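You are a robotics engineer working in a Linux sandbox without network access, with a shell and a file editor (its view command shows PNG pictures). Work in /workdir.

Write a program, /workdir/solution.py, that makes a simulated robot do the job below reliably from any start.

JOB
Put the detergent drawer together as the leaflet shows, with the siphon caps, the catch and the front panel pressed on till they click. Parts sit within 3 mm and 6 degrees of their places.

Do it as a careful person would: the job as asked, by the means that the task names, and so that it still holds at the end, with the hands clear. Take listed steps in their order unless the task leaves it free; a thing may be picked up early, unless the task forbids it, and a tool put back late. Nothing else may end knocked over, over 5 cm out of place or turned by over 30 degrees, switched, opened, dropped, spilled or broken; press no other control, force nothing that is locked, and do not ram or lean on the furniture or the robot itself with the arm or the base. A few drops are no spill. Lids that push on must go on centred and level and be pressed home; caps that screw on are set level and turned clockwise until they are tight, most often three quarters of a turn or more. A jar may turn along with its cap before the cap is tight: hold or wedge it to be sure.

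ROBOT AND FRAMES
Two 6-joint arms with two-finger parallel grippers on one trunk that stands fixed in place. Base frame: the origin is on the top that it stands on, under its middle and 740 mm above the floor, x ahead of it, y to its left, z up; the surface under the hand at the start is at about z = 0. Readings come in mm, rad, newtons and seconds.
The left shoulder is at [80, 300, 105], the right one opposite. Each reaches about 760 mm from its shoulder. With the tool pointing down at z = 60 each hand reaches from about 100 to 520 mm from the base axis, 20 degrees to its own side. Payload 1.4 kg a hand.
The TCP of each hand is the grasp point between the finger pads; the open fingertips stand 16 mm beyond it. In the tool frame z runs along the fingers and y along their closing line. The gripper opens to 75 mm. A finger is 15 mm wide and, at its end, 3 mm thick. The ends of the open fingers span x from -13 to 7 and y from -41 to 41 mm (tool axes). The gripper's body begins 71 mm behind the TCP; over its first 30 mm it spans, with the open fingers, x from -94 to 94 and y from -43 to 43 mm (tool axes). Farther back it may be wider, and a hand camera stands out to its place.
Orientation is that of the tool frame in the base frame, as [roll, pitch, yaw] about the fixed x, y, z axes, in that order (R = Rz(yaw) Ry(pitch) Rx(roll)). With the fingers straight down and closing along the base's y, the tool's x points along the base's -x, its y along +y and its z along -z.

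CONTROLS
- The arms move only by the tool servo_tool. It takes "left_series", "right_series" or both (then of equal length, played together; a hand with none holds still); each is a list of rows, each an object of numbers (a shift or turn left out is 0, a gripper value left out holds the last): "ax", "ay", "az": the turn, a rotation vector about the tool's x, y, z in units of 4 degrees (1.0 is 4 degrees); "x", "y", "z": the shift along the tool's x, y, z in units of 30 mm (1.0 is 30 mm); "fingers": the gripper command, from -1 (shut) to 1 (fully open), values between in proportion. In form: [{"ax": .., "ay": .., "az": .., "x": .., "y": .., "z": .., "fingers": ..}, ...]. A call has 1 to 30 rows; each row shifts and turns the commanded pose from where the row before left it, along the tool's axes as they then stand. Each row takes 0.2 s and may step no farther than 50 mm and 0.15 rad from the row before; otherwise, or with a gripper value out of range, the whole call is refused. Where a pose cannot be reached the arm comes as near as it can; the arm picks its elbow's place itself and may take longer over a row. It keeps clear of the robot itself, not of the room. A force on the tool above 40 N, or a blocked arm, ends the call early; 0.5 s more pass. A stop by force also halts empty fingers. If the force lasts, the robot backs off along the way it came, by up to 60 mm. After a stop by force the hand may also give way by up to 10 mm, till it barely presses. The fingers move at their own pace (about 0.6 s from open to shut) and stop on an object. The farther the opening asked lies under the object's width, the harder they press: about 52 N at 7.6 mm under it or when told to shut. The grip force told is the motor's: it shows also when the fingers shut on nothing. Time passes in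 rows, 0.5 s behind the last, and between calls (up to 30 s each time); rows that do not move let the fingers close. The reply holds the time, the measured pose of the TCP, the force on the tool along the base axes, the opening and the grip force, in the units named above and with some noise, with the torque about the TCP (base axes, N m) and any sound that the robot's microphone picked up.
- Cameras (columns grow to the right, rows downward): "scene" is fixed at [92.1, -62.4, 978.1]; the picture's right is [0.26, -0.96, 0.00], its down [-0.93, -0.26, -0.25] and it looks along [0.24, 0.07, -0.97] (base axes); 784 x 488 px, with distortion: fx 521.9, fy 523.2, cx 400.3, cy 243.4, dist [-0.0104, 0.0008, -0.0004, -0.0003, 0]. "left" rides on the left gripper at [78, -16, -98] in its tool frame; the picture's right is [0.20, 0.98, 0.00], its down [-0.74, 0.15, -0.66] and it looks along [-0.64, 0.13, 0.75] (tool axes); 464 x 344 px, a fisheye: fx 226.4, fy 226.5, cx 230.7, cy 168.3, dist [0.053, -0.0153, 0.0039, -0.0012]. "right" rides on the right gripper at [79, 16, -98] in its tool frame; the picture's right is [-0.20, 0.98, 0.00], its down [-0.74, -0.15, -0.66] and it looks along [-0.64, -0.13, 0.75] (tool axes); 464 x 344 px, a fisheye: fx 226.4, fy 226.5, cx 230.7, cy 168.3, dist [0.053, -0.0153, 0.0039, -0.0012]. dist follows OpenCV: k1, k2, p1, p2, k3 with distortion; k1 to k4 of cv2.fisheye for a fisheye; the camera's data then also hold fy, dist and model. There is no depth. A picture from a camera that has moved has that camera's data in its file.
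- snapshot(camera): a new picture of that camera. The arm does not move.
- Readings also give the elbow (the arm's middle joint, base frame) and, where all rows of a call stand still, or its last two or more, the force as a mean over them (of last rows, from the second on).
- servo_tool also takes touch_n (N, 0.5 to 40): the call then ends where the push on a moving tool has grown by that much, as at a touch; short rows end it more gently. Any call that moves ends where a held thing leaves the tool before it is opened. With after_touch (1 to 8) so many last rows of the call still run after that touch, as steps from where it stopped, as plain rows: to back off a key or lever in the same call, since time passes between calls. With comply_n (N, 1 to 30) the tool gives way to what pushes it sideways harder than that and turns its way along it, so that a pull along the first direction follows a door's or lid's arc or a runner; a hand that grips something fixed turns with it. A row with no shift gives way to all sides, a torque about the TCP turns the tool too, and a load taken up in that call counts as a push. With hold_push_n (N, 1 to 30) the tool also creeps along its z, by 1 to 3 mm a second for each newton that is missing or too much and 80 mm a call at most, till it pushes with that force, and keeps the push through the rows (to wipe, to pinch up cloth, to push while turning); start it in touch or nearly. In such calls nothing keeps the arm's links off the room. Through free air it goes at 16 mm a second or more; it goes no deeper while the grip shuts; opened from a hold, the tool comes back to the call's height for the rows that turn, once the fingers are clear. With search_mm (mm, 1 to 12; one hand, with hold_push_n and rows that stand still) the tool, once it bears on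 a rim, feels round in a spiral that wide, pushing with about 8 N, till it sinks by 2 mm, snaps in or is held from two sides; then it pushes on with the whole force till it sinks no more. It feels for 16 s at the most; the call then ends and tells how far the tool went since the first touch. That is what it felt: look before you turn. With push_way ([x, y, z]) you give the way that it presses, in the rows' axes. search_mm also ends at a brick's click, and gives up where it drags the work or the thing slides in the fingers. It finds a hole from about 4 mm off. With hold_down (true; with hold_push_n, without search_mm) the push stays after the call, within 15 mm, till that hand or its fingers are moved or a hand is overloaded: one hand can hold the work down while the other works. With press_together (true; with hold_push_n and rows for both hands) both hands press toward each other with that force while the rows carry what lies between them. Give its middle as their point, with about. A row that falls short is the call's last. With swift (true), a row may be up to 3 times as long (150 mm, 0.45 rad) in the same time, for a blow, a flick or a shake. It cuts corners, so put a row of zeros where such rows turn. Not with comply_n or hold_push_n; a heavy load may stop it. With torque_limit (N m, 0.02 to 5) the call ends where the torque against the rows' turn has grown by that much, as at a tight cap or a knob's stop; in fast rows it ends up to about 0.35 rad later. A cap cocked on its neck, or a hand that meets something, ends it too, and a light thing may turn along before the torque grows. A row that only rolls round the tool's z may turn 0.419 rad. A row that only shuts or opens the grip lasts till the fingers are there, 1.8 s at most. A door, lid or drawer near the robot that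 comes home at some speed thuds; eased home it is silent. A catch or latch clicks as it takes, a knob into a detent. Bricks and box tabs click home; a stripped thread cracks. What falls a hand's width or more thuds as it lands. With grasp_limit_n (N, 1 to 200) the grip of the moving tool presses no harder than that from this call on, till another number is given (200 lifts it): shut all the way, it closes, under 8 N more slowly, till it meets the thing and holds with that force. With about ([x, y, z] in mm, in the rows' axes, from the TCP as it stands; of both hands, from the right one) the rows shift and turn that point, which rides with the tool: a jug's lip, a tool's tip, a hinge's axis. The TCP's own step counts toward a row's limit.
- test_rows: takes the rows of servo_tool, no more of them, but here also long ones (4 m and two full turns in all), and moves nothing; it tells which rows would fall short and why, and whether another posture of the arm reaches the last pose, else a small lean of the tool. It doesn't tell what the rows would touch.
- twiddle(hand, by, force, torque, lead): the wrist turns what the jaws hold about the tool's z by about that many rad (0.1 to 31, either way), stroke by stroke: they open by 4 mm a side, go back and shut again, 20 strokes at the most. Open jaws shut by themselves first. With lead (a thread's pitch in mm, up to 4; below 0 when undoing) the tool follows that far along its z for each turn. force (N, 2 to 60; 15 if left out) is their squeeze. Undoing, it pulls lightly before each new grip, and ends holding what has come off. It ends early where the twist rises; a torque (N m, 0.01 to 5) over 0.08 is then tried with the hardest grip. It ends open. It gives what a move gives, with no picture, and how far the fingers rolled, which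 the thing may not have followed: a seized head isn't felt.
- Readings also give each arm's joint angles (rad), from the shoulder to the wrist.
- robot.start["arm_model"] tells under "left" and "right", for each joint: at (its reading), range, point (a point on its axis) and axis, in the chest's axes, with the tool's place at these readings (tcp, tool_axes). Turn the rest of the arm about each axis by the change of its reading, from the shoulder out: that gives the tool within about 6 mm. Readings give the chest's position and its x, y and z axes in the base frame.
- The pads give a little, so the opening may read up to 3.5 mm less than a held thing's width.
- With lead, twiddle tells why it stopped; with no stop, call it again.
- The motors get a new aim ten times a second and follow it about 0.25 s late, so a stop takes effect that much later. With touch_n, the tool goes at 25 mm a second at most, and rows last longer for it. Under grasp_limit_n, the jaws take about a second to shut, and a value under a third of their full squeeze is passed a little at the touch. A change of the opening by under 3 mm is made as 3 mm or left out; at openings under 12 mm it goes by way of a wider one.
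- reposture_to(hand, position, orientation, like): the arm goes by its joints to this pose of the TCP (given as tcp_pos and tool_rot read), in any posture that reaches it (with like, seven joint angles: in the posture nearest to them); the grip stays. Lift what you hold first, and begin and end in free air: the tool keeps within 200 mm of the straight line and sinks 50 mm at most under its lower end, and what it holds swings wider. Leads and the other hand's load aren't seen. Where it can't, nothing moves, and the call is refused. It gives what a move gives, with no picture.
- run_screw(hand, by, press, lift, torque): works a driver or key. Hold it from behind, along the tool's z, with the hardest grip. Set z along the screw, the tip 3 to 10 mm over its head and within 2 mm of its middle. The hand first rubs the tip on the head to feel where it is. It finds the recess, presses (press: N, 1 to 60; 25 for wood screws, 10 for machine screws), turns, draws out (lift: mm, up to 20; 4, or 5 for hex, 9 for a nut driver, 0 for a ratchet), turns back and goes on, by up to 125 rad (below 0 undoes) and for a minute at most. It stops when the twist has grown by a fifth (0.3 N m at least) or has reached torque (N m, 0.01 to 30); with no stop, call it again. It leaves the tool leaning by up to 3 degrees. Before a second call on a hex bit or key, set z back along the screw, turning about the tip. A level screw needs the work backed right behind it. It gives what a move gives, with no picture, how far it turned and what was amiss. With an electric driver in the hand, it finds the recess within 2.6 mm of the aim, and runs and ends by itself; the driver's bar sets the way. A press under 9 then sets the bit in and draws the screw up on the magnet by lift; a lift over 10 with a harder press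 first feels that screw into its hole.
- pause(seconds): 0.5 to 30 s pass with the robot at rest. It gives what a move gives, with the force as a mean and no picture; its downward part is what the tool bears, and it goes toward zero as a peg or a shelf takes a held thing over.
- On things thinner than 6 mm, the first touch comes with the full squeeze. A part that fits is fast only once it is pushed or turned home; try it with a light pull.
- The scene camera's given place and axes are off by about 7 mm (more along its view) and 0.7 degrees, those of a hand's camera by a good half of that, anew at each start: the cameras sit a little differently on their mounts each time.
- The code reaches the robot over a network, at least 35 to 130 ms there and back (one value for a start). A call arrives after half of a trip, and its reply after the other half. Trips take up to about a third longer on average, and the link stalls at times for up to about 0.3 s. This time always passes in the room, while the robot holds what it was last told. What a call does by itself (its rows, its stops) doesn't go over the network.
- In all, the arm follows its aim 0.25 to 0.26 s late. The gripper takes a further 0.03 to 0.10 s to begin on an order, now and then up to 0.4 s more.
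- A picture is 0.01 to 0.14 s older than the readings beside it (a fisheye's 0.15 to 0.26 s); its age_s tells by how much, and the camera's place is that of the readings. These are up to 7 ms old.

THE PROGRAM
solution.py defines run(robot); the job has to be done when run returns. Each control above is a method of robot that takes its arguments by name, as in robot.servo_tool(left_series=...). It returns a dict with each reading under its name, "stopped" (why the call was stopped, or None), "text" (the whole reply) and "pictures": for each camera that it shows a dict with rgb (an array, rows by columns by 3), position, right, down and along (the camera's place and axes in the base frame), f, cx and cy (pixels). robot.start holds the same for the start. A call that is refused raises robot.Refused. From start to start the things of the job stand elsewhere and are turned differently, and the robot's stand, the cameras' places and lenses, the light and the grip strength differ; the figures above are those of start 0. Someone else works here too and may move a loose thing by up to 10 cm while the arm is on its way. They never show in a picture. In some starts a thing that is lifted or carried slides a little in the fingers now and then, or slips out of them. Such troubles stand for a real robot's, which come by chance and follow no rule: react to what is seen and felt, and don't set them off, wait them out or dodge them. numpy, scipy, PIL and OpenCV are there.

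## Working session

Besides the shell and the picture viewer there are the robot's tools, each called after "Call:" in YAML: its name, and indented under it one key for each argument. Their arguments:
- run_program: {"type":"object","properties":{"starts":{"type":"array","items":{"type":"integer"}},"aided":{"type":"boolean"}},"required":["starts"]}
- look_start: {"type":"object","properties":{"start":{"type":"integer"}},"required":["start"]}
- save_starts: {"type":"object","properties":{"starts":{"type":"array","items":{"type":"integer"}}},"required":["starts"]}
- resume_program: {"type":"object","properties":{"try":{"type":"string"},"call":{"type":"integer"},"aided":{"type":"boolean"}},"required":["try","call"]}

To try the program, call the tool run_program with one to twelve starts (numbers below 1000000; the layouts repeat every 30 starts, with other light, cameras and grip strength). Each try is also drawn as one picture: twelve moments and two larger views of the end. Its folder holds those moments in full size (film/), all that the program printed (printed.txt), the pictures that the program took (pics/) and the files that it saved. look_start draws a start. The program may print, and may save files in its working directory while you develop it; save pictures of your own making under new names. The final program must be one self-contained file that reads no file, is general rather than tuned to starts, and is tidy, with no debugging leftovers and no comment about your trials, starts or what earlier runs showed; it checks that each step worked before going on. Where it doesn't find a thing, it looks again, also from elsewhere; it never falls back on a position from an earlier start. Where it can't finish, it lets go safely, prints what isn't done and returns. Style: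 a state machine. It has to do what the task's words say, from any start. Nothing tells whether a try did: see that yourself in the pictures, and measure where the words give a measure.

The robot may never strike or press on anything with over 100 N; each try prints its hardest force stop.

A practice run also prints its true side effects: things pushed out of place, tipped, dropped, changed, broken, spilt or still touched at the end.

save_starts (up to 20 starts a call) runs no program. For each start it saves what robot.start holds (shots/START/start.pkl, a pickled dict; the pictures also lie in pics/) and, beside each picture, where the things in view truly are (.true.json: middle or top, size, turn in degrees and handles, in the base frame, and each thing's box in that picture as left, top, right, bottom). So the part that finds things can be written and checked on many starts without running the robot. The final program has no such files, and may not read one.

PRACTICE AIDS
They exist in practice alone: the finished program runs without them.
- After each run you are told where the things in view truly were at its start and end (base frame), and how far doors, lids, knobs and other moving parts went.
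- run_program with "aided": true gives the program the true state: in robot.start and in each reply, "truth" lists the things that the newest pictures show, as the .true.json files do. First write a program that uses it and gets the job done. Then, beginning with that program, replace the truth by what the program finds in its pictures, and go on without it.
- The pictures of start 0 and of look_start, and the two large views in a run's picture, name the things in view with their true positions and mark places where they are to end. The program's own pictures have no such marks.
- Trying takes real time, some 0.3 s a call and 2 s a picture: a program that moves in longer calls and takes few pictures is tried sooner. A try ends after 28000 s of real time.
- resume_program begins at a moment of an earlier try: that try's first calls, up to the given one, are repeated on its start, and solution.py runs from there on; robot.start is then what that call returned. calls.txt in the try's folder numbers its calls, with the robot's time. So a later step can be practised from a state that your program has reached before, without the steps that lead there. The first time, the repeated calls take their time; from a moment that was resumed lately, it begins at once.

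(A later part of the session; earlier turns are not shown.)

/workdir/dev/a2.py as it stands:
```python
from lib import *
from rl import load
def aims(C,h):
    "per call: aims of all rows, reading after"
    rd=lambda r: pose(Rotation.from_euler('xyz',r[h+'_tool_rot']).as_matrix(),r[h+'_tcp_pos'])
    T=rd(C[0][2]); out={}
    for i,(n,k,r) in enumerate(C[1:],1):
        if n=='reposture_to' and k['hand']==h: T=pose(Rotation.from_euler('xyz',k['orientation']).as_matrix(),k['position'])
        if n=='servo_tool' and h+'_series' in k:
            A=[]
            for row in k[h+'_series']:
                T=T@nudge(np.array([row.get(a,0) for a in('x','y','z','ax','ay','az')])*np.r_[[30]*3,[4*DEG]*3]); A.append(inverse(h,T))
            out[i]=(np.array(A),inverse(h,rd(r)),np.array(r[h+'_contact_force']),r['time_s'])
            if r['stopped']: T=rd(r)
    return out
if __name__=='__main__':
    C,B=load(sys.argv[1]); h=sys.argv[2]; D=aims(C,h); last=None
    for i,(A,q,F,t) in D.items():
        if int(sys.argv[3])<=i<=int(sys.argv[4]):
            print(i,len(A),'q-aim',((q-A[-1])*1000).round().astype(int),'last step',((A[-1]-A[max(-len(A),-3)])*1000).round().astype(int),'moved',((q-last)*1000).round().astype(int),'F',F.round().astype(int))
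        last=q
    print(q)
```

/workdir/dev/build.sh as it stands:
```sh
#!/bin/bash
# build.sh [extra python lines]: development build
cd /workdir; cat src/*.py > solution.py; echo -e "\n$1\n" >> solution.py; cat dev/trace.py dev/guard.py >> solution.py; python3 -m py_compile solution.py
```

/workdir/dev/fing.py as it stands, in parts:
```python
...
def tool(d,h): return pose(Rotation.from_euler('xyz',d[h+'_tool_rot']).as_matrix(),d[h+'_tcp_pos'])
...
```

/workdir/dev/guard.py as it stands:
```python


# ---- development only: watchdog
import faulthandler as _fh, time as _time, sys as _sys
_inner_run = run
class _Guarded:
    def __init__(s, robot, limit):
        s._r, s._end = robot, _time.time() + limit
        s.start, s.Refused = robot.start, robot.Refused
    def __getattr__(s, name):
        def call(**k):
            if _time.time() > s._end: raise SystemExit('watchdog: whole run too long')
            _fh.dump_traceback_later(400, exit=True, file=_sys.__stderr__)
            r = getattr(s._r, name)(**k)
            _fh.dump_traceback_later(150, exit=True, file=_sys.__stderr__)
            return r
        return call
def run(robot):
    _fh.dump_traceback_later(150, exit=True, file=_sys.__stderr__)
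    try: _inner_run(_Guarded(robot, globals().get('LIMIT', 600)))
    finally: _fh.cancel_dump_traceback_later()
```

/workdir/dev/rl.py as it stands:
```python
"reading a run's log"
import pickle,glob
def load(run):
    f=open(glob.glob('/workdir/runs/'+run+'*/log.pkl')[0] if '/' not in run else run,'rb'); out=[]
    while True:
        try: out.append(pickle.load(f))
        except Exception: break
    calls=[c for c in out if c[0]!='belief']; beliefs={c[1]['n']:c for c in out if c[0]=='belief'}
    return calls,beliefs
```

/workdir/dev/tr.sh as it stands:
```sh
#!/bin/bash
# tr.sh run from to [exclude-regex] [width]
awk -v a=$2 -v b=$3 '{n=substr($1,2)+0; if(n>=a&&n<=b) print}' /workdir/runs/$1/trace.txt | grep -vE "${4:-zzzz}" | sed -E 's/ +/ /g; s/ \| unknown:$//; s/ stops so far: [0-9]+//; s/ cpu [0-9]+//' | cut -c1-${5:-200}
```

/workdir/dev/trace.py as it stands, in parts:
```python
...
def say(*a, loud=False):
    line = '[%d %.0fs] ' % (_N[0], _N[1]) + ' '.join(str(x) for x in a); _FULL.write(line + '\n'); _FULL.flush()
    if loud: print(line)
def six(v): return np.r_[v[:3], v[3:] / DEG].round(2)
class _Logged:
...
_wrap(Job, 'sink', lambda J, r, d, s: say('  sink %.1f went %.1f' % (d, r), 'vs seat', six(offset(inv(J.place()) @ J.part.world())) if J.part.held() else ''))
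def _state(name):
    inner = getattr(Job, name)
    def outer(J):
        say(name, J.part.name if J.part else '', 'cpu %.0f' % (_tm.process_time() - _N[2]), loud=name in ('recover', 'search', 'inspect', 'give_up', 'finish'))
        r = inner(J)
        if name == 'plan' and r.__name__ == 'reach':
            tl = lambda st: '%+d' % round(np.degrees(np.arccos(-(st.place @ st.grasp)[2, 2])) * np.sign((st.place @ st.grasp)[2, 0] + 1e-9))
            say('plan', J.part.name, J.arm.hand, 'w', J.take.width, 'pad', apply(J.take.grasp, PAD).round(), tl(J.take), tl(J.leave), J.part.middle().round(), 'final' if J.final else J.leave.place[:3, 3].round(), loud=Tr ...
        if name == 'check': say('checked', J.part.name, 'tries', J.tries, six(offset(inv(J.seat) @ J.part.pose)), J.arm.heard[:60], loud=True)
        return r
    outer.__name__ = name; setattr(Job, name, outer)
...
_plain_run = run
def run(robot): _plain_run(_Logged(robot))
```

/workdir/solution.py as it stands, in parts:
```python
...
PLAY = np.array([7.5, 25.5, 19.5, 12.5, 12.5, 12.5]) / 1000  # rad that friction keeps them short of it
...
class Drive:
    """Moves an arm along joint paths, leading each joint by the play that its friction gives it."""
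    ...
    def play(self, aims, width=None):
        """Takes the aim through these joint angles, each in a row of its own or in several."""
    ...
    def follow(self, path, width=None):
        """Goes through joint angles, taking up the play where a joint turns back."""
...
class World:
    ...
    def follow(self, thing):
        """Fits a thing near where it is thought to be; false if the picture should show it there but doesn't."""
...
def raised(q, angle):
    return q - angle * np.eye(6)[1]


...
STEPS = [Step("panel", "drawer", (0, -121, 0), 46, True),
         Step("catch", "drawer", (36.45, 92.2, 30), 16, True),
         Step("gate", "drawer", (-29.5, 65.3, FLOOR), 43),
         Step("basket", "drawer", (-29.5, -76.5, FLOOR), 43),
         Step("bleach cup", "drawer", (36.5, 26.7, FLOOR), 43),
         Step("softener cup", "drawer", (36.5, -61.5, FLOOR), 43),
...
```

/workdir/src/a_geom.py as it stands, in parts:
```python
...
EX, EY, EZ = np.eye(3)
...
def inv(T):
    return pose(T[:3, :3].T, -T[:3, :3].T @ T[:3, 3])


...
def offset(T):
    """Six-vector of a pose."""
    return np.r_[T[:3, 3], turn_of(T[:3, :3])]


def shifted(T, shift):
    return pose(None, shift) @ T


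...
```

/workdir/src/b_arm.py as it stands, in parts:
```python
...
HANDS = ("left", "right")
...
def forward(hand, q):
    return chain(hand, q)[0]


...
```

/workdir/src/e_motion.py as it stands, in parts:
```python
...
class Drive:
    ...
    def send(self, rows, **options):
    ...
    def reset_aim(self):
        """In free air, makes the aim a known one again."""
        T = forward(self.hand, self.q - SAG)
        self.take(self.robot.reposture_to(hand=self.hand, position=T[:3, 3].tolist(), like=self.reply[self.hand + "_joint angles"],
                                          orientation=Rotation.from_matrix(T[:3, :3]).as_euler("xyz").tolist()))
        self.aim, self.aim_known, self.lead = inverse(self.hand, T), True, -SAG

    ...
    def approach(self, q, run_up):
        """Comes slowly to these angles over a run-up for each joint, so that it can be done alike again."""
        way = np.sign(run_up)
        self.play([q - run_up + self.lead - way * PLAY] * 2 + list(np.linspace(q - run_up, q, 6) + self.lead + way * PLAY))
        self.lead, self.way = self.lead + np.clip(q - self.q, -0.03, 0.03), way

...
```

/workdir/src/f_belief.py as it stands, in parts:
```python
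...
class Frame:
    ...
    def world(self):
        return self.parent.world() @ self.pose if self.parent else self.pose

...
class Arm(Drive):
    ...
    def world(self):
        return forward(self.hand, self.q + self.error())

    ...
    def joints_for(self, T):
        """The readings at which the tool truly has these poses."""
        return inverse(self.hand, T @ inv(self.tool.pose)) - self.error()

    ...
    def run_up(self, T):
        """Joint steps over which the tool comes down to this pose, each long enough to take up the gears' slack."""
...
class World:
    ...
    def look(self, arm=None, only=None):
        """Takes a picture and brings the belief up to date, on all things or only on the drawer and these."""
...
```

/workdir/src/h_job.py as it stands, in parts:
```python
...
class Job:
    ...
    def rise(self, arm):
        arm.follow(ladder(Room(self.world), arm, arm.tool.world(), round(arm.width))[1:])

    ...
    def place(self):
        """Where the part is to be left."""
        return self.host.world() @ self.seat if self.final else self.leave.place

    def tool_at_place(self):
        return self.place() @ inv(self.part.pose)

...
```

Call:
run_program:
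  starts: [0]
  aided: true

```text
start 0: the program ran to its end; ended at 60 s after 36 calls; force stops 0; side effects: none; picture: runs/013_start0/film.png
truly, at the start (base frame, mm): detergent drawer middle [278.0, 41.0, 23.0], turned -73.0 degrees; softener cup middle [57.0, -114.0, 28.0], turned -145.0 degrees; bleach cup middle [472.0, -24.0, 28.0], turned -19.0 degrees; tablet basket middle [310.0, 374.0, 28.0], turned 64.0 degrees; liquid gate middle [348.0, -260.0, 37.0], turned -90.0 degrees; siphon cap middle [241.0, -213.0, 34.0], turned -108.0 degrees; siphon cap middle [347.0, -171.0, 14.0], turned -56.0 degrees; release catch middle [316.0, -101.0, 14.0], turned -91.0 degrees; drawer front panel middle [234.0, 243.0, 15.0], turned 159.0 degrees; detergent drawer leaflet middle [654.0, 38.0, 133.0], turned -93.0 degrees
truly, at the end (base frame, mm): detergent drawer middle [278.0, 41.0, 23.0], turned -73.0 degrees; softener cup middle [57.0, -114.0, 28.0], turned -145.0 degrees; bleach cup middle [472.0, -24.0, 28.0], turned -19.0 degrees; tablet basket middle [310.0, 374.0, 28.0], turned 64.0 degrees; liquid gate middle [348.0, -260.0, 37.0], turned -90.0 degrees; siphon cap middle [241.0, -213.0, 34.0], turned -108.0 degrees; siphon cap middle [347.0, -171.0, 14.0], turned -56.0 degrees; release catch middle [316.0, -101.0, 14.0], turned -91.0 degrees; drawer front panel middle [234.0, 243.0, 15.0], turned 159.0 degrees; detergent drawer leaflet middle [654.0, 38.0, 133.0], turned -93.0 degrees
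A [ 1.  -0.7  3.4 -1.  -0.6  1.5] [-0.61  0.16 -0.66] 6.4
A [ 2.7  0.6 -3.1  2.2 -0.1 -0. ] [-0.81  0.76  0.54] 8.7
A [  2.    7.4 -12.    5.8  -3.3   2.5] [-0.21  1.86  0.34] 11.1
A [  2.3   5.9 -10.8   5.1   0.9   2.4] [0.09 1.36 0.64] 13.5
A [ 1.7  7.4 -5.7  0.3 -1.8  4.2] [ 0.29  1.96 -1.16] 15.8
A [ 3.4 10.5 -9.   1.6  0.6  5.9] [ 0.39  2.56 -1.46] 18.2
B1 [  3.4  10.3 -10.1   2.9   0.6   5.9] [ 0.29  2.46 -1.16] 19.0
B1 [ 3.6 10.  -9.6  2.8  0.7  6.1] [ 0.19  2.46 -1.16] 19.7
B1 [ 3.6 10.  -9.6  2.8  0.7  6.1] [ 0.19  2.46 -1.16] 20.5
B1 [ 3.8  9.7 -9.2  2.7  0.8  6.2] [ 0.09  2.46 -1.16] 21.3
B1 [ 3.8  9.7 -9.2  2.7  0.8  6.2] [ 0.09  2.46 -1.16] 22.0
B1 [ 4.   9.4 -8.8  2.6  0.9  6.4] [-0.01  2.46 -1.16] 22.8
B8 [ 4.2  9.  -8.3  2.5  0.9  6.6] [-0.11  2.46 -1.16] 24.9
B8 [ 4.   8.5 -7.2  1.8  0.9  6.4] [-0.11  2.36 -1.26] 27.1
B8 [ 4.4  7.9 -6.3  1.6  1.   6.8] [-0.31  2.36 -1.26] 29.3
D [ 1.8  5.4 -1.8  0.4 -3.2 -0.8] [-0.41  1.36 -1.56] 32.0
D [ 3.3  5.8 -5.9  2.9 -0.2  3.9] [-0.51  1.66 -0.66] 34.8
D [ 2.4  8.7 -8.7  6.7 -2.5 -0.7] [-0.61  1.36 -1.16] 37.6
D [ 4.1  2.6  0.1 -2.6  0.8  2.2] [-0.51  1.76 -0.86] 40.5
D [ 3.6  5.5 -6.9  4.7 -3.9  1.6] [-1.21  1.86 -0.36] 43.3
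D [  4.5   6.7 -13.8   7.5  -2.6   2.8] [-1.01  2.36  1.04] 46.1
C [ 7.6  5.1  0.5 -0.4  2.8  3.6] [-1.54  2.33 -2.07]
C [ 6.9  5.9 -2.6  1.4  2.7  2.8] [-1.27  2.21 -1.58]
C [ 6.2  6.6 -5.3  3.8  2.2  2.2] [-1.2   1.98 -1.19]
C [ 5.6  7.3 -8.   6.2  1.6  1.7] [-1.14  1.76 -0.8 ]
C [ 5.8  7.3 -3.9  2.5  1.4  2. ] [-1.06  2.04 -1.81]
C [ 6.3  7.5 -5.9  3.2  2.3  2.1] [-0.99  2.21 -1.32]
C [ 5.2  8.4 -7.9  3.9  0.6  2.9] [-0.72  2.29 -1.13]
C [ 6.7  4.1 -2.9  2.1  1.8  3.9] [-1.55  2.07 -0.84]
C [ 5.8  5.1 -6.   4.6  1.2  3.2] [-1.37  1.86 -0.45]
C [ 5.5  5.4 -3.5  2.3  0.8  3. ] [-1.2   1.94 -1.16]
C [ 4.8  6.7 -7.1  4.9  0.2  2.4] [-1.02  1.82 -0.76]
C [ 4.3  5.9 -7.1  7.2 -2.9  0.4] [-1.65  1.51 -0.57]
C [ 4.3  5.8 -8.8  7.8 -1.8  1.1] [-1.47  1.49 -0.07]
C [ 4.   7.4 -9.7  7.7 -2.2  0.8] [-1.19  1.68 -0.38]
```

```bash
cat /tmp/top.txt; cat /workdir/runs/013_start0/printed.txt | head -50
```

```text
   62 root       0 -20       0      0      0 I   0.0   0.0   0:00.00 kworker/R+
   63 root       0 -20       0      0      0 I   0.0   0.0   0:00.00 kworker/R+
   64 root       0 -20       0      0      0 I   0.0   0.0   0:00.00 kworker/R+
   65 root       0 -20       0      0      0 I   0.0   0.0   0:00.00 kworker/R+
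  352 root       0 -20       0      0      0 I   0.0   0.0   0:00.17 kworker/1+
  355 root       0 -20       0      0      0 I   0.0   0.0   0:00.00 kworker/R+
  364 root      20   0       0      0      0 S   0.0   0.0   0:00.00 jbd2/vdb-8
  365 root       0 -20       0      0      0 I   0.0   0.0   0:00.00 kworker/R+
  368 root       0 -20       0      0      0 I   0.0   0.0   0:00.04 kworker/0+
  443 root      20   0    1392   1088    984 S   0.0   0.0   0:00.70 memfd:sea+
  444 agent     20   0    6036   5072   3764 S   0.0   0.1   0:00.32 bash
 2197 root      20   0       0      0      0 I   0.0   0.0   0:00.30 kworker/u+
 4278 root      20   0       0      0      0 I   0.0   0.0   0:00.16 kworker/u+
 4619 root      20   0       0      0      0 I   0.0   0.0   0:00.57 kworker/1+
A [ 1.  -0.7  3.4 -1.  -0.6  1.5] [-0.61  0.16 -0.66] 6.4
A [ 2.7  0.6 -3.1  2.2 -0.1 -0. ] [-0.81  0.76  0.54] 8.7
A [  2.    7.4 -12.    5.8  -3.3   2.5] [-0.21  1.86  0.34] 11.1
A [  2.3   5.9 -10.8   5.1   0.9   2.4] [0.09 1.36 0.64] 13.5
A [ 1.7  7.4 -5.7  0.3 -1.8  4.2] [ 0.29  1.96 -1.16] 15.8
A [ 3.4 10.5 -9.   1.6  0.6  5.9] [ 0.39  2.56 -1.46] 18.2
B1 [  3.4  10.3 -10.1   2.9   0.6   5.9] [ 0.29  2.46 -1.16] 19.0
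B1 [ 3.6 10.  -9.6  2.8  0.7  6.1] [ 0.19  2.46 -1.16] 19.7
B1 [ 3.6 10.  -9.6  2.8  0.7  6.1] [ 0.19  2.46 -1.16] 20.5
B1 [ 3.8  9.7 -9.2  2.7  0.8  6.2] [ 0.09  2.46 -1.16] 21.3
B1 [ 3.8  9.7 -9.2  2.7  0.8  6.2] [ 0.09  2.46 -1.16] 22.0
B1 [ 4.   9.4 -8.8  2.6  0.9  6.4] [-0.01  2.46 -1.16] 22.8
B8 [ 4.2  9.  -8.3  2.5  0.9  6.6] [-0.11  2.46 -1.16] 24.9
B8 [ 4.   8.5 -7.2  1.8  0.9  6.4] [-0.11  2.36 -1.26] 27.1
B8 [ 4.4  7.9 -6.3  1.6  1.   6.8] [-0.31  2.36 -1.26] 29.3
D [ 1.8  5.4 -1.8  0.4 -3.2 -0.8] [-0.41  1.36 -1.56] 32.0
D [ 3.3  5.8 -5.9  2.9 -0.2  3.9] [-0.51  1.66 -0.66] 34.8
D [ 2.4  8.7 -8.7  6.7 -2.5 -0.7] [-0.61  1.36 -1.16] 37.6
D [ 4.1  2.6  0.1 -2.6  0.8  2.2] [-0.51  1.76 -0.86] 40.5
D [ 3.6  5.5 -6.9  4.7 -3.9  1.6] [-1.21  1.86 -0.36] 43.3
D [  4.5   6.7 -13.8   7.5  -2.6   2.8] [-1.01  2.36  1.04] 46.1
C [ 7.6  5.1  0.5 -0.4  2.8  3.6] [-1.54  2.33 -2.07]
C [ 6.9  5.9 -2.6  1.4  2.7  2.8] [-1.27  2.21 -1.58]
C [ 6.2  6.6 -5.3  3.8  2.2  2.2] [-1.2   1.98 -1.19]
C [ 5.6  7.3 -8.   6.2  1.6  1.7] [-1.14  1.76 -0.8 ]
C [ 5.8  7.3 -3.9  2.5  1.4  2. ] [-1.06  2.04 -1.81]
C [ 6.3  7.5 -5.9  3.2  2.3  2.1] [-0.99  2.21 -1.32]
C [ 5.2  8.4 -7.9  3.9  0.6  2.9] [-0.72  2.29 -1.13]
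C [ 6.7  4.1 -2.9  2.1  1.8  3.9] [-1.55  2.07 -0.84]
C [ 5.8  5.1 -6.   4.6  1.2  3.2] [-1.37  1.86 -0.45]
C [ 5.5  5.4 -3.5  2.3  0.8  3. ] [-1.2   1.94 -1.16]
C [ 4.8  6.7 -7.1  4.9  0.2  2.4] [-1.02  1.82 -0.76]
C [ 4.3  5.9 -7.1  7.2 -2.9  0.4] [-1.65  1.51 -0.57]
C [ 4.3  5.8 -8.8  7.8 -1.8  1.1] [-1.47  1.49 -0.07]
C [ 4.   7.4 -9.7  7.7 -2.2  0.8] [-1.19  1.68 -0.38]
```

```bash
cd /workdir && python3 - <<'E'
p='dev/trace.py'; s=open(p).read()
s=s.replace('''def _state(name):
    inner = getattr(Job, name)
    def outer(J):
''','''_KINDS = {n: v for n, v in list(globals().items()) if isinstance(v, Kind)}
class _Saver(_pk.Pickler):
    def persistent_id(s, o):
        if isinstance(o, _Logged): return 'robot'
        if isinstance(o, View): return 'none'
        if isinstance(o, Kind): return next(n for n, v in _KINDS.items() if v is o)
        if isinstance(o, Step): return 'step:' + o.part
        if isinstance(o, type) and globals().get(o.__name__) is o: return o.__name__
class _Loader(_pk.Unpickler):
    def persistent_load(s, n): return s.robot if n == 'robot' else None if n == 'none' else next(x for x in _ALL if x.part == n[5:]) if n.startswith('step:') else globals()[n]
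def load_job(path, robot):
    l = _Loader(open(path, 'rb')); l.robot = robot; return l.load()
_ALL = globals().get('_ALL', STEPS)
_os.makedirs('jobs', exist_ok=True)
def _state(name):
    inner = getattr(Job, name)
    def outer(J):
        _Saver(open('jobs/%d_%s.pkl' % (_N[0], name), 'wb')).dump(J)
''')
s=s.replace('''def run(robot): _plain_run(_Logged(robot))''','''def run(robot):
    if 'RESUME' not in globals(): return _plain_run(_Logged(robot))
    folder, n, state = RESUME; _N[0] = n
    J = load_job('/workdir/runs/%s/jobs/%d_%s.pkl' % (folder, n, state), _Logged(robot))
    J.survey = globals().get('resumed', lambda J: lambda: getattr(J, state))(J); J.run()''')
open(p,'w').write(s)
E
cat > dev/replay.py <<'E'
"replay.py run [last call]: runs /workdir/solution.py on a run's logged replies, in /tmp/replay"
import sys,os,shutil
sys.path[:0]=['/workdir','/workdir/dev']
from rl import load
C,B=load(sys.argv[1]); last=int(sys.argv[2]) if len(sys.argv)>2 else len(C)-1
d='/tmp/replay/'+sys.argv[1]; shutil.rmtree(d,ignore_errors=True); os.makedirs(d); os.chdir(d)
import solution
class R:
    start=C[0][2]; n=0
    class Refused(Exception): pass
    def __getattr__(s,name):
        def call(**k):
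            R.n+=1
            if R.n>last or C[R.n][0]!=name: raise SystemExit('ends at %d'%R.n)
            return C[R.n][2]
        return call
solution.run(R())
E
dev/build.sh "LIMIT=3000"; for r in 012_start0 012_start1; do (timeout 500 python3 dev/replay.py $r | tail -2; cp -r /tmp/replay/$r/jobs runs/$r/) & done; wait; ls runs/012_start0/jobs | sort -n | tr '\n' ' ' | cut -c 1200-3500
```

```text
[457 669s] search first cap cpu 87
[462 677s] plan first cap right w 16 pad [ 0.  0. 64.] +15 +15 [321.  12.  34.] final
[452 675s] checked softener cup tries 1 [-0.38 -0.25  1.97  0.12  0.09 -0.11] 
[452 675s] plan first cap right w 16 pad [ 0.  0. 66.] -41 +45 [ 326. -225.   14.] final
ach.pkl 275_grip.pkl 291_carry.pkl 295_align.pkl 303_insert.pkl 305_release.pkl 309_check.pkl 310_next_step.pkl 310_plan.pkl 310_reach.pkl 314_grip.pkl 327_carry.pkl 330_align.pkl 350_insert.pkl 352_align.pkl 372_insert.pkl 374_release.pkl 378_check.pkl 379_next_step.pkl 379_plan.pkl 379_reach.pkl 382_grip.pkl 394_carry.pkl 397_set_down.pkl 403_release.pkl 406_plan.pkl 406_reach.pkl 408_grip.pkl 424_carry.pkl 427_align.pkl 447_insert.pkl 449_press.pkl 454_recover.pkl 457_search.pkl 462_plan.pkl 462_reach.pkl 465_grip.pkl ends at 476
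ends at 479
```

```bash
cd /workdir && dev/tr.sh 012_start0 406 478 "servo . [0-9] rows XX" 190 | grep -vE "^\[(41[1-9]|42[0-2]|43[0-9]|44[0-4]) " | cut -c1-200
```

```text
[406 595s] look right drawer:0.90/38%/x3 first:0.85/95%/x3
[406 595s] vs truth drawer(6 -1 -0 t0/0 y-73/-73) first(7 -3 -0 t86/86 y-105/-85)
[406 595s] plan first cap
[406 595s] plan first cap right w 16 pad [ 0. 0. 66.] -41 +45 [ 299. -164. 14.] final
[406 595s] reach first cap
[407 599s] servo r 11 rows [259.8, -152.4, 105.3] F [2.8, 2.0, 2.1] w 74.8 0.0
[408 599s] look right drawer:0.54/23%/x5 softener:0.79/32%/x4 second:0.70/100%/x14 bleach:0.83/64%/x2 first:0.65/100%/x16 stand:0.82/84%/x5 leaflet:0.94/65%/x35
[408 599s] vs truth drawer(6 -1 -0 t0/0 y-73/-73) softener(6 -1 -0 t1/0 y107/107) bleach(6 -1 -0 t0/0 y-72/108) first(7 -2 -0 t86/86 y75/-85) second(6 -2 -1 t0/0 y-0/-108)
[408 599s] grip first cap
[409 601s] servo r 6 rows [267.1, -150.1, 61.9] F [-0.1, 0.7, 2.9] w 36.0 0.1
[410 604s] servo r 9 rows [266.4, -149.5, 54.3] F [0.9, -0.4, 3.1] w 36.0 0.0
[423 620s] servo r 2 rows [262.2, -152.1, 20.8] F [-1.0, -0.6, 3.7] w 14.8 36.8
[424 623s] servo r 11 rows [262.8, -150.1, 118.6] F [1.3, -1.7, -4.0] w 14.8 36.3
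[424 623s] carry first cap
[425 623s] look right drawer:0.67/20%/x1
[425 623s] vs truth drawer(6 -1 -0 t0/0 y-73/-73)
[426 627s] servo r 16 rows [322.6, 17.8, 159.4] F [-4.0, -1.2, -0.3] w 14.8 37.0
[427 627s] look right drawer:0.80/64%/x3 panel:0.83/62%/x14 first:0.58/46%/x10 softener:0.93/84%/x6 gate:0.62/63%/x9 basket:0.90/67%/x1 catch:0.71/56%/x2 leaflet:0.88/23%/x15
[427 627s] vs truth drawer(6 -1 -0 t0/0 y-73/-73) panel(4 -1 -1 t90/90 y159/159) softener(6 -1 -0 t1/0 y107/107) basket(5 -1 0 t1/0 y-72/-73) catch(6 -0 -2 t1/0 y108/-71) gate(6 -1 -0 t2/0 y
[427 627s] align first cap
[428 629s] servo r 4 rows [321.4, 14.2, 131.1] F [1.5, 1.2, 2.0] w 14.8 37.5
[429 634s] servo l 23 rows [371.7, 112.9, 190.7] F [-0.2, 0.9, 3.4] w 0.0 40.1
[445 652s] servo r 9 rows [317.5, 13.2, 121.6] F [0.7, -0.6, 3.0] w 14.8 36.6
[446 652s] look right drawer:0.82/70%/x1 first:0.58/44%/x1 bleach:0.90/31%/x3
[446 652s] vs truth drawer(5 -1 -0 t0/0 y-72/-73) bleach(5 -1 0 t0/0 y-72/108) first(5 -2 -1 t0/1 y33/-67)
[447 652s] look left drawer:0.77/53%/x15 bleach:0.82/53%/x8 first:0.57/86%/x6
[447 652s] vs truth drawer(5 -1 -0 t0/0 y-72/-73) bleach(5 -1 0 t0/0 y-72/108) first(5 -2 -1 t0/1 y33/-67)
[447 652s] off 1.41 [ 1.32 0.23 -0.8 ] [ 0.04 -0.03 -0.22] sd [0.27 0.24 0.25 0.25 0.27 1.06] lead [ -9. -9. -7. 28. -3. -18.] inhand [ 0.76 0.97 -0.24 1.49 -1.11 1.42]
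[447 652s] insert first cap
[448 655s] servo r 8 rows [316.9, 13.3, 113.1] F [0.1, -1.4, 3.9] w 14.8 37.5
[448 655s] sink 9.7 went 8.5 vs seat [ 0.42 0.08 37.22 0.04 0.11 -0.28]
[449 659s] servo r 15 rows [314.1, 18.6, 98.8] F [0.6, -2.7, 9.7] w 14.8 37.2
[449 659s] sink 39.2 went 14.3 vs seat [ 1.08 11.53 23.55 4.65 -0.1 -0.44]
[449 659s] press first cap
[450 660s] servo r 4 rows [314.3, 18.1, 96.6] F [0.8, -1.0, 17.6] w 14.8 37.0
[451 662s] servo r 4 rows [315.6, 12.2, 70.6] F [1.2, -0.5, 17.8] w 14.8 37.1 heard: snap
[452 663s] servo r 4 rows [313.7, 11.3, 68.0] F [0.3, 0.9, 25.3] w 14.8 36.8
[453 664s] servo r 4 rows [313.2, 10.7, 63.5] F [-0.1, 0.9, 29.4] w 14.8 36.9
[454 665s] servo r 4 rows [315.5, 12.3, 73.0] F [0.7, -0.2, 4.7] w 14.8 36.9 stopped in row 1 (right hand): the arm was blocked; the commanded pose is now the measured one stopped in row 1 (
[454 665s] recover first cap
[455 666s] servo l 3 rows [370.5, 110.4, 196.0] F [-4.0, 2.0, -4.6] w 0.0 40.3
[456 667s] servo r 2 rows [315.6, 12.8, 73.3] F [2.8, 0.1, 2.2] w 28.0 0.4
[457 669s] servo r 6 rows [311.6, 9.0, 103.2] F [-0.3, 0.5, -3.4] w 28.0 0.0
[457 669s] search first cap
[458 672s] servo r 8 rows [318.3, -60.1, 179.4] F [-1.4, 0.3, -2.8] w 0.0 40.0
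[459 672s] look right drawer:0.79/76%/x15 panel:0.83/27%/x2 softener:0.91/74%/x2 bleach:0.91/71%/x6 basket:0.95/44%/x0 gate:0.69/69%/x6 stand:0.87/74%/x6 second:0.63/100%/x2 catch:0.82/64%/x
[459 672s] vs truth drawer(5 -2 -0 t0/0 y-73/-73) panel(4 -1 -1 t90/90 y159/159) softener(5 -1 -0 t1/0 y107/107) bleach(6 -0 0 t0/0 y-73/107) basket(4 -1 0 t1/0 y-73/-73) catch(6 -1 -2 t1/0 
[460 673s] repos r 0 rows [317.6, -60.3, 178.9] F [-2.1, -0.7, -2.5] w 0.0 40.3
[461 677s] servo r 16 rows [269.0, -441.9, 389.1] F [-0.6, 0.5, -4.4] w 0.0 40.5
[462 677s] look scene drawer:0.77/76%/x6 panel:0.79/99%/x4 softener:0.78/69%/x8 bleach:0.81/58%/x5 stand:0.83/100%/x9 basket:0.65/58%/x2 gate:0.66/70%/x2 second:0.65/86%/x4 first:0.74/76%/x3
[462 677s] vs truth drawer(5 -2 -0 t0/0 y-73/-73) panel(4 -1 -1 t90/90 y159/159) softener(5 -1 -0 t1/0 y107/107) bleach(6 -0 0 t0/0 y-73/107) basket(4 -1 0 t1/0 y-73/-73) catch(6 -1 -2 t1/0 
[462 677s] plan first cap
[462 677s] plan first cap right w 16 pad [ 0. 0. 64.] +15 +15 [320. 14. 34.] final
[462 677s] reach first cap
[463 683s] servo l 23 rows [266.1, 443.3, 402.2] F [0.4, -1.0, -4.9] w 0.0 39.8
[464 688s] servo r 18 rows [316.2, 10.9, 105.7] F [0.7, 0.4, 1.9] w 74.4 0.1
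[465 688s] look right drawer:0.85/49%/x6 softener:0.92/72%/x4 bleach:0.96/60%/x9 gate:0.69/76%/x30 basket:0.94/75%/x3 catch:0.57/23%/x5 first:0.59/90%/x443
[465 688s] vs truth drawer(5 -1 -0 t0/0 y-73/-73) softener(5 -1 -0 t1/0 y107/107) bleach(6 -0 -0 t0/0 y-73/107) basket(4 -1 0 t1/0 y-73/-73) catch(6 -1 -2 t1/0 y108/-72) gate(6 -1 -4 t0/0 y1
[465 688s] grip first cap
[466 690s] servo r 4 rows [319.4, 9.0, 96.5] F [1.3, 1.1, 2.4] w 36.0 0.1
[467 692s] servo r 9 rows [317.8, 11.2, 90.3] F [0.5, -0.7, 2.4] w 36.0 0.1
[468 692s] look right drawer:0.86/49%/x18 first:0.65/99%/x457
[468 692s] vs truth drawer(5 -1 -1 t0/0 y-73/-73) first(7 -2 -8 t0/0 y37/-68)
[468 692s] off 2.63 [ 2.17 0.07 -4.04] [-0.31 0.36 -0.33] sd [ 0.72 0.55 0.37 5.25 0.28 19.63] lead [ -2. -11. 2. -1. -0. 3.] inhand 
[469 695s] servo r 10 rows [315.0, 10.0, 93.2] F [1.1, -1.2, 2.8] w 36.0 0.0
[470 695s] look right drawer:0.84/53%/x10 first:0.72/98%/x276
[470 695s] vs truth drawer(5 -1 -1 t0/0 y-73/-73) first(7 -2 -7 t0/0 y37/-68)
[470 695s] off 2.14 [-0.53 -1.73 -1.92] [ 0. 0.05 -0.39] sd [ 0.59 0.51 0.35 5.31 0.22 19.78] lead [ -0. -4. -13. 9. 1. 0.] inhand 
[471 698s] servo r 10 rows [316.2, 11.1, 96.3] F [1.5, -0.7, 2.5] w 36.0 0.1
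[472 698s] look right drawer:0.84/52%/x5 first:0.67/98%/x248
[472 698s] vs truth drawer(5 -1 -1 t0/0 y-73/-73) first(7 -2 -6 t0/0 y37/-68)
[472 698s] off 0.94 [ 0.73 -0.48 0.59] [-0.14 0.22 -0.1 ] sd [ 0.36 0.44 0.32 5.35 0.23 19.93] lead [ 3. -8. -3. -2. 2. 4.] inhand 
[473 700s] servo r 6 rows [315.1, 12.1, 76.1] F [1.2, 0.2, 2.5] w 36.0 0.0
[473 700s] sink 20.7 went 20.0 vs seat 
[474 700s] look right drawer:0.85/50%/x3 first:0.76/96%/x175
[474 700s] vs truth drawer(5 -1 -1 t0/0 y-73/-73) first(6 -2 -5 t0/0 y37/-68)
[475 701s] servo r 2 rows [315.5, 12.1, 75.5] F [0.6, 1.3, 4.0] w 28.0 51.9
[475 701s] recover first cap
[476 702s] servo l 3 rows [262.7, 446.6, 414.7] F [-2.2, 0.5, -7.1] w 0.0 40.1
[477 704s] servo r 2 rows [315.4, 12.2, 75.5] F [0.0, 0.0, 3.8] w 28.0 52.0
[478 705s] servo r 6 rows [315.7, 11.3, 112.0] F [-0.5, -1.5, -3.0] w 28.0 51.6
[478 705s] search first cap
```

```bash
cd /workdir && cat > dev/e1.py <<'E'
def resumed(J):
    def go():
        arm,W=J.arm,J.world
        J.seat[2,3]=34
        def rep(tag): say(tag,'vs seat',six(offset(inv(J.place())@J.part.world())),loud=True)
        for off in ([2,0,0],[-1.5,-1.5,0]):
            g=shifted(J.tool_at_place(),np.array(off)+15*EZ)
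            if not arm.aim_known: arm.reset_aim()
            up=arm.run_up(g)
            for _ in range(2): arm.approach(arm.joints_for(g),up)
            rep('hover')
            down=-arm.tool.world()[2,:3]
            arm.send([{}]*2,hold_push_n=6,search_mm=3,push_way=down.tolist())
            print([l for l in arm.reply['text'].splitlines() if not l.startswith(('left','right_j','right_e','chest'))])
            rep('searched'); W.look(arm,[J.part]); W.look(J.helper,[J.part]); rep('looked')
            if 'snap' in arm.reply['text']: break
            J.rise(arm); rep('risen')
    return go
E
dev/build.sh "LIMIT=900; OVERLAYS=True; RESUME=('012_start0',91,'insert'); $(echo; cat dev/e1.py)"; (sleep 60; top -b -n 2 -d 5 | grep -A8 "PID USER" | tail -9) > /tmp/top.txt 2>&1 &
```

```text
(no output)
```

Call:
resume_program:
  try: "012_start0"
  call: 91
  aided: true

```text
start 0: the program ran to its end; ended at 211 s after 13 calls; force stops 0; side effects: dd catch is still touched; picture: runs/014_start0/film.png
truly, at the start (base frame, mm): detergent drawer middle [278.0, 41.0, 23.0], turned -73.0 degrees; softener cup middle [57.0, -114.0, 28.0], turned -145.0 degrees; bleach cup middle [472.0, -24.0, 28.0], turned -19.0 degrees; tablet basket middle [310.0, 374.0, 28.0], turned 64.0 degrees; liquid gate middle [348.0, -260.0, 37.0], turned -90.0 degrees; siphon cap middle [241.0, -213.0, 34.0], turned -108.0 degrees; siphon cap middle [347.0, -171.0, 14.0], turned -56.0 degrees; release catch middle [316.0, -101.0, 14.0], turned -91.0 degrees; drawer front panel middle [234.0, 243.0, 15.0], turned 159.0 degrees; detergent drawer leaflet middle [654.0, 38.0, 133.0], turned -93.0 degrees
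truly, at the end (base frame, mm): detergent drawer middle [279.0, 40.0, 23.0], turned -74.0 degrees; softener cup middle [57.0, -114.0, 28.0], turned -145.0 degrees; bleach cup middle [472.0, -24.0, 28.0], turned -19.0 degrees; tablet basket middle [310.0, 374.0, 28.0], turned 64.0 degrees; liquid gate middle [348.0, -260.0, 37.0], turned -90.0 degrees; siphon cap middle [241.0, -213.0, 34.0], turned -108.0 degrees; siphon cap middle [347.0, -171.0, 14.0], turned -56.0 degrees; release catch middle [382.0, 38.0, 84.0], turned -70.0 degrees; drawer front panel middle [234.0, 243.0, 15.0], turned 159.0 degrees; detergent drawer leaflet middle [654.0, 38.0, 133.0], turned -93.0 degrees
[93 162s] hover vs seat [ 0.16 -1.06 12.52  0.24  0.09 -0.03]
['time_s: 181.4', 'right_tcp_pos: [379.7, 32.3, 70.1]', 'right_tool_rot: [3.112, 0.323, -2.876]', 'right_contact_force: [0.7, 0.8, 5.3]', 'right_mean force: [0.87, 1.36, 8.11]', 'right_moment: [-0.03, 0.08, 0.01]', 'right_gripper_width: 19.2', 'right_finger_force: 52.1', "right joints allow a turn about the tool's z of: [1.571, -2.618]", 'the right tool went since the first touch: [0.2, 0.0, 0.1]', 'stops so far: 3']
[94 181s] searched vs seat [-0.49 -5.07 -0.27 -3.9  -2.01 -0.5 ]
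[96 181s] looked vs seat [-0.74  1.45  0.43 -3.74 -2.12 -1.1 ]
[97 184s] risen vs seat [-6.43  6.65 45.8  -1.62 -1.02 -1.38]
[100 190s] hover vs seat [-1.28  3.45 14.    0.16  0.2  -0.2 ]
['time_s: 208.2', 'right_tcp_pos: [380.9, 32.1, 80.5]', 'right_tool_rot: [3.135, 0.295, -2.843]', 'right_contact_force: [-2.4, -1.6, 8.0]', 'right_mean force: [-0.14, -0.35, 8.45]', 'right_moment: [-0.1, 0.18, -0.03]', 'right_gripper_width: 19.2', 'right_finger_force: 51.9', "right joints allow a turn about the tool's z of: [1.571, -2.618]", 'the right tool went since the first touch: [0.3, 0.4, 0.1]', 'stops so far: 3']
[101 208s] searched vs seat [-1.79 -0.01 10.88 -2.23 -1.08  0.41]
[103 208s] looked vs seat [ 2.91 -1.15 11.15 -2.29 -1.07  1.71]
[104 211s] risen vs seat [ 4.22 -5.82 36.45 -2.13 -1.04  1.55]
not done: panel
not done: catch
not done: gate
not done: basket
not done: bleach cup
not done: softener cup
not done: first cap
not done: second cap
```

```bash
cat /tmp/top.txt; cd /workdir; ls runs | tail -2; cat runs/014*/trace.txt | cut -c1-330
```

```text
  PID USER      PR  NI    VIRT    RES    SHR S  %CPU  %MEM     TIME+ COMMAND
  439 root      20   0   26984  21376   5644 S   1.0   0.5   2:51.75 python3.13
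    1 root      10 -10   65372  13340  10072 S   0.6   0.3   1:30.14 process_a+
 6732 root      20   0       0      0      0 I   0.4   0.0   0:02.08 kdamond.0
    2 root      20   0       0      0      0 S   0.0   0.0   0:00.00 kthreadd
    3 root      20   0       0      0      0 S   0.0   0.0   0:00.00 pool_work+
    4 root       0 -20       0      0      0 I   0.0   0.0   0:00.00 kworker/R+
    5 root       0 -20       0      0      0 I   0.0   0.0   0:00.00 kworker/R+
    6 root       0 -20       0      0      0 I   0.0   0.0   0:00.00 kworker/R+
013_start0
014_start0
[92 160s]     servo r 9 rows [379.6, 34.1, 88.4] F [7.9, 6.8, 2.4] w 19.2 52.4  stops so far: 3
[93 162s]     servo r 9 rows [377.8, 33.7, 83.6] F [7.3, 7.4, 2.4] w 19.2 51.5  stops so far: 3
[93 162s] hover vs seat [ 0.16 -1.06 12.52  0.24  0.09 -0.03]
[94 181s]     servo r 2 rows [379.7, 32.3, 70.1] F [0.7, 0.8, 5.3] w 19.2 52.1  the right tool went since the first touch: [0.2, 0.0, 0.1] stops so far: 3
[94 181s] searched vs seat [-0.49 -5.07 -0.27 -3.9  -2.01 -0.5 ]
[95 181s]   look right drawer:0.93/44%/x16 catch:0.81/48%/x4  | unknown:
[95 181s]     vs truth drawer(4 -4 0 t0/0 y-73/-72) catch(7 -4 -1 t4/4 y107/-72)
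[96 181s]   look left drawer:0.83/92%/x126 catch:MISS(0.37) | unknown:
[96 181s]     vs truth drawer(8 -3 0 t0/0 y-72/-72) catch(7 -4 -1 t4/4 y107/-72)
[96 181s] looked vs seat [-0.74  1.45  0.43 -3.74 -2.12 -1.1 ]
[97 184s]     servo r 8 rows [376.8, 25.7, 115.5] F [-6.9, -7.5, -5.0] w 19.2 51.8  stops so far: 3
[97 184s] risen vs seat [-6.43  6.65 45.8  -1.62 -1.02 -1.38]
[98 185s]     repos r 0 rows [375.9, 25.4, 115.0] F [-3.3, -3.4, -3.0] w 19.2 52.1  stops so far: 3
[99 187s]     servo r 9 rows [379.4, 34.6, 83.2] F [7.1, 7.4, 2.2] w 19.2 52.2  stops so far: 3
[100 190s]     servo r 9 rows [378.7, 32.6, 83.8] F [9.0, 7.5, 3.9] w 19.2 52.0  stops so far: 3
[100 190s] hover vs seat [-1.28  3.45 14.    0.16  0.2  -0.2 ]
[101 208s]     servo r 2 rows [380.9, 32.1, 80.5] F [-2.4, -1.6, 8.0] w 19.2 51.9  the right tool went since the first touch: [0.3, 0.4, 0.1] stops so far: 3
[101 208s] searched vs seat [-1.79 -0.01 10.88 -2.23 -1.08  0.41]
[102 208s]   look right drawer:0.91/44%/x68 catch:0.78/53%/x2  | unknown:
[102 208s]     vs truth drawer(6 -3 0 t0/0 y-74/-74) catch(8 -2 -1 t2/2 y109/-70)
[103 208s]   look left drawer:0.87/90%/x57 catch:MISS(0.40) | unknown:
[103 208s]     vs truth drawer(9 -3 0 t0/0 y-73/-74) catch(8 -3 -1 t2/2 y109/-70)
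[103 208s] looked vs seat [ 2.91 -1.15 11.15 -2.29 -1.07  1.71]
[104 211s]     servo r 7 rows [384.7, 34.7, 105.8] F [-7.6, -7.9, -4.7] w 19.2 51.6  stops so far: 3
[104 211s] risen vs seat [ 4.22 -5.82 36.45 -2.13 -1.04  1.55]
```

```bash
cd /workdir/dev && cat > a5.py <<'E'
from a2 import *
X=[];Y=[];Z=[];JJ=[]
for run in ('012_start0','012_start1','012_start23'):
  C,B=load(run)
  for k,h in enumerate(HANDS):
    D=aims(C,h); prev=None
    for i,(A,q,F,t) in D.items():
        ja=np.array(C[i][2][h+'_joint angles'])[[0,1,3,4,5,6]]; JJ.append(q-ja)
        app=len(A)==9 and np.abs(A[0]-A[1]).max()<1e-6
        if app and i+1 in B and B[i+1][1]['arm']==h:
            nxt=min(n for n in B if n>i+1) if any(n>i+1 for n in B) else None
            if nxt==i+2:
                b0,b1=B[i+1][2],B[nxt][2]
                rel=lambda b:(inv(b['things']['drawer'][0]['pose'])@forward(h,b['arms'][k][0]+b['arms'][k][1][:6]+b['arms'][k][1][6:])@b['arms'][k][3])[:3,3]
                Rd=b0['things']['drawer'][0]['pose'][:3,:3]
                res=forward(h,q)[:3,3]-forward(h,A[-1])[:3,3]
                if prev is not None: X.append(res-prev[0]); Y.append(Rd@(rel(b1)-rel(b0))); Z.append(forward(h,q)[:3,3]-prev[1])
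                prev=(res,forward(h,q)[:3,3]); continue
        prev=None
X,Y,Z=map(np.array,(X,Y,Z)); ok=(np.abs(X).max(1)<3)&(np.abs(Y).max(1)<3); X,Y,Z=X[ok],Y[ok],Z[ok]
print(len(X),'sd dres',X.std(0),'sd innovation',Y.std(0),'slope',(X*Y).sum(0)/(X*X).sum(0),'slope on move',(Z*Y).sum(0)/(Z*Z).sum(0))
print('pose-derived minus told joints',np.mean(JJ,0)*1e3,np.std(JJ,0)*1e3)
E
timeout 100 python3 a5.py
```

```text
100 sd dres [0.87 0.86 1.17] sd innovation [0.37 0.4  0.6 ] slope [ 0.   -0.08  0.03] slope on move [ 0.   -0.04  0.03]
pose-derived minus told joints [ 0.07  1.89 -0.91 -1.38  0.01  0.22] [1.77 1.82 3.15 2.21 1.19 1.96]
```

```bash
cd /workdir && cat > dev/y4.py <<'E'
def run(robot):
    arm=Drive(robot,'right'); np.set_printoptions(linewidth=200,suppress=True,precision=2)
    q0=np.array([0.8,0.35,1.1,1.3,1.7,0.5]); up=np.array([14,-16,50,-40,10,12])/1000; way=np.sign(up)
    arm.follow([raised(arm.q,arm.q[1]+0.25),raised(q0,0.2),q0],0)
    ref=q0+arm.lead+way*PLAY; back=ref-up-2*way*PLAY
    def show(tag,f=0):
        d=arm.q-q0-up*f; T=forward('right',arm.q); print(tag,(d*1e3).round(1),T[:3,3]-forward('right',q0+up*f)[:3,3],arm.reply['right_tcp_pos'],arm.reply['right_tool_rot'])
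    arm.play([back]*2+list(np.linspace(ref-up,ref,6))); show('A')
    arm.play([ref-way*PLAY]); show('mid')
    for i in range(6): arm.send([{'z':0.001*(-1)**i}]); show('tiny mid')
    arm.play([ref]); show('edge')
    for i in range(6): arm.send([{'z':0.001*(-1)**i}]); show('tiny edge')
    for i in range(3): arm.send([{'z':0.001*(-1)**k} for k in range(12)]); show('12 tiny')
    arm.play([back]*2+list(np.linspace(ref-up,ref,6))); show('A'); f=0
    for n in (2,2,2,2,2,2,8,8,8,8,8,8):
        arm.play(list(np.linspace(ref+up*f,ref+up*(f+.25),n+1)[1:])); f+=.25; show('n%d'%n,f)
E
cat src/*.py dev/y4.py > solution.py; echo "LIMIT=400" >> solution.py; cat dev/guard.py >> solution.py
```

```text
(no output)
```

Call:
run_program:
  starts: [0]
  aided: true

```text
start 0: the program ran to its end; ended at 50 s after 32 calls; force stops 0; side effects: none; picture: runs/015_start0/film.png
truly, at the start (base frame, mm): detergent drawer middle [278.0, 41.0, 23.0], turned -73.0 degrees; softener cup middle [57.0, -114.0, 28.0], turned -145.0 degrees; bleach cup middle [472.0, -24.0, 28.0], turned -19.0 degrees; tablet basket middle [310.0, 374.0, 28.0], turned 64.0 degrees; liquid gate middle [348.0, -260.0, 37.0], turned -90.0 degrees; siphon cap middle [241.0, -213.0, 34.0], turned -108.0 degrees; siphon cap middle [347.0, -171.0, 14.0], turned -56.0 degrees; release catch middle [316.0, -101.0, 14.0], turned -91.0 degrees; drawer front panel middle [234.0, 243.0, 15.0], turned 159.0 degrees; detergent drawer leaflet middle [654.0, 38.0, 133.0], turned -93.0 degrees
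truly, at the end (base frame, mm): detergent drawer middle [278.0, 41.0, 23.0], turned -73.0 degrees; softener cup middle [57.0, -114.0, 28.0], turned -145.0 degrees; bleach cup middle [472.0, -24.0, 28.0], turned -19.0 degrees; tablet basket middle [310.0, 374.0, 28.0], turned 64.0 degrees; liquid gate middle [348.0, -260.0, 37.0], turned -90.0 degrees; siphon cap middle [347.0, -171.0, 14.0], turned -56.0 degrees; release catch middle [316.0, -101.0, 14.0], turned -91.0 degrees; drawer front panel middle [234.0, 243.0, 15.0], turned 159.0 degrees; detergent drawer leaflet middle [654.0, 38.0, 133.0], turned -93.0 degrees
[340.6, -11.1, 203.7] [3.056, 0.399, -2.889]
tiny mid [-0.2  4.4 -4.2  3.5 -0.4  4.6] [ 0.09  0.36 -0.66] [340.6, -11.1, 203.7] [3.056, 0.399, -2.889]
edge [ 2.2  0.  -1.   2.8  0.5  6.4] [-1.01  0.46  0.14] [339.5, -11.0, 204.5] [3.055, 0.401, -2.889]
tiny edge [ 2.4 -0.1 -1.2  3.2  0.6  6.5] [-1.11  0.46  0.24] [339.4, -11.0, 204.6] [3.055, 0.401, -2.889]
tiny edge [ 2.4 -0.1 -1.2  3.2  0.6  6.5] [-1.11  0.46  0.24] [339.4, -11.0, 204.6] [3.055, 0.401, -2.889]
tiny edge [ 2.4 -0.8 -0.3  2.9  0.6  6.5] [-1.21  0.36  0.24] [339.3, -11.1, 204.6] [3.055, 0.401, -2.889]
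tiny edge [ 2.4 -0.8 -0.3  2.9  0.6  6.5] [-1.21  0.36  0.24] [339.3, -11.1, 204.6] [3.055, 0.401, -2.889]
tiny edge [ 2.6 -1.3  0.8  2.3  0.7  6.7] [-1.31  0.36  0.14] [339.2, -11.1, 204.5] [3.055, 0.401, -2.889]
tiny edge [ 2.6 -1.3  0.8  2.3  0.7  6.7] [-1.31  0.36  0.14] [339.2, -11.1, 204.5] [3.055, 0.401, -2.889]
12 tiny [ 3.  -1.9  1.7  2.1  0.8  7.1] [-1.51  0.36  0.14] [339.0, -11.1, 204.5] [3.055, 0.401, -2.889]
12 tiny [ 3.  -1.2  0.8  2.4  0.8  7.1] [-1.41  0.46  0.14] [339.1, -11.0, 204.5] [3.055, 0.401, -2.889]
12 tiny [ 3.2 -2.2  2.1  2.1  0.9  7.3] [-1.61  0.36  0.14] [338.9, -11.1, 204.5] [3.055, 0.401, -2.889]
A [ 0.5  0.1 -0.9 -0.6 -2.3 -1.3] [-0.21  0.56  0.24] [340.3, -10.9, 204.6] [3.054, 0.403, -2.883]
n2 [-0.1  2.7 -7.4  2.5 -4.5 -2.1] [0.06 0.96 1.  ] [339.9, -9.6, 203.8] [3.052, 0.405, -2.883]
n2 [ 2.8  4.7 -7.   3.3 -2.8  1. ] [-0.65  1.67  0.06] [338.5, -8.0, 201.3] [3.054, 0.405, -2.883]
n2 [ 0.6  6.9 -7.7  3.5 -4.8 -0.8] [-0.05  1.41 -0.57] [338.4, -7.4, 199.1] [3.054, 0.405, -2.883]
n2 [ -0.1  11.1 -20.8  13.2  -8.   -1.4] [-0.13  1.65  1.11] [337.6, -6.3, 199.2] [3.052, 0.405, -2.883]
n2 [ 0.1 -1.3 -0.1 -1.5 -5.5 -2.8] [-0.5   0.71  0.6 ] [336.5, -6.4, 197.1] [3.051, 0.414, -2.883]
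n2 [-1.6  1.9 -4.  -0.6 -5.9 -3.6] [0.45 0.79 0.5 ] [336.7, -5.5, 195.4] [3.051, 0.416, -2.884]
n8 [  1.    7.4 -14.7   6.4   1.9   2.3] [0.91 1.28 1.2 ] [336.4, -4.2, 194.5] [3.056, 0.42, -2.888]
n8 [ 0.3  4.2 -2.4 -3.4  0.5  3.1] [ 0.99  1.29 -0.69] [335.7, -3.4, 191.0] [3.054, 0.422, -2.89]
n8 [ 0.1  4.4 -6.5  0.6 -1.9  2.8] [0.58 1.32 0.24] [334.5, -2.6, 190.3] [3.052, 0.423, -2.89]
n8 [-0.2  6.7 -7.1  1.6 -2.2  1.1] [ 0.69  1.26 -0.54] [333.8, -1.9, 187.9] [3.054, 0.423, -2.888]
n8 [  1.8  -3.7  10.7 -13.6   0.3   1.6] [ 0.21  1.32 -1.  ] [332.5, -1.1, 185.8] [3.051, 0.433, -2.889]
n8 [-0.  -0.2  5.4 -8.4 -2.9 -0.3] [ 0.35  1.09 -1.05] [331.8, -0.6, 184.1] [3.051, 0.431, -2.888]
```

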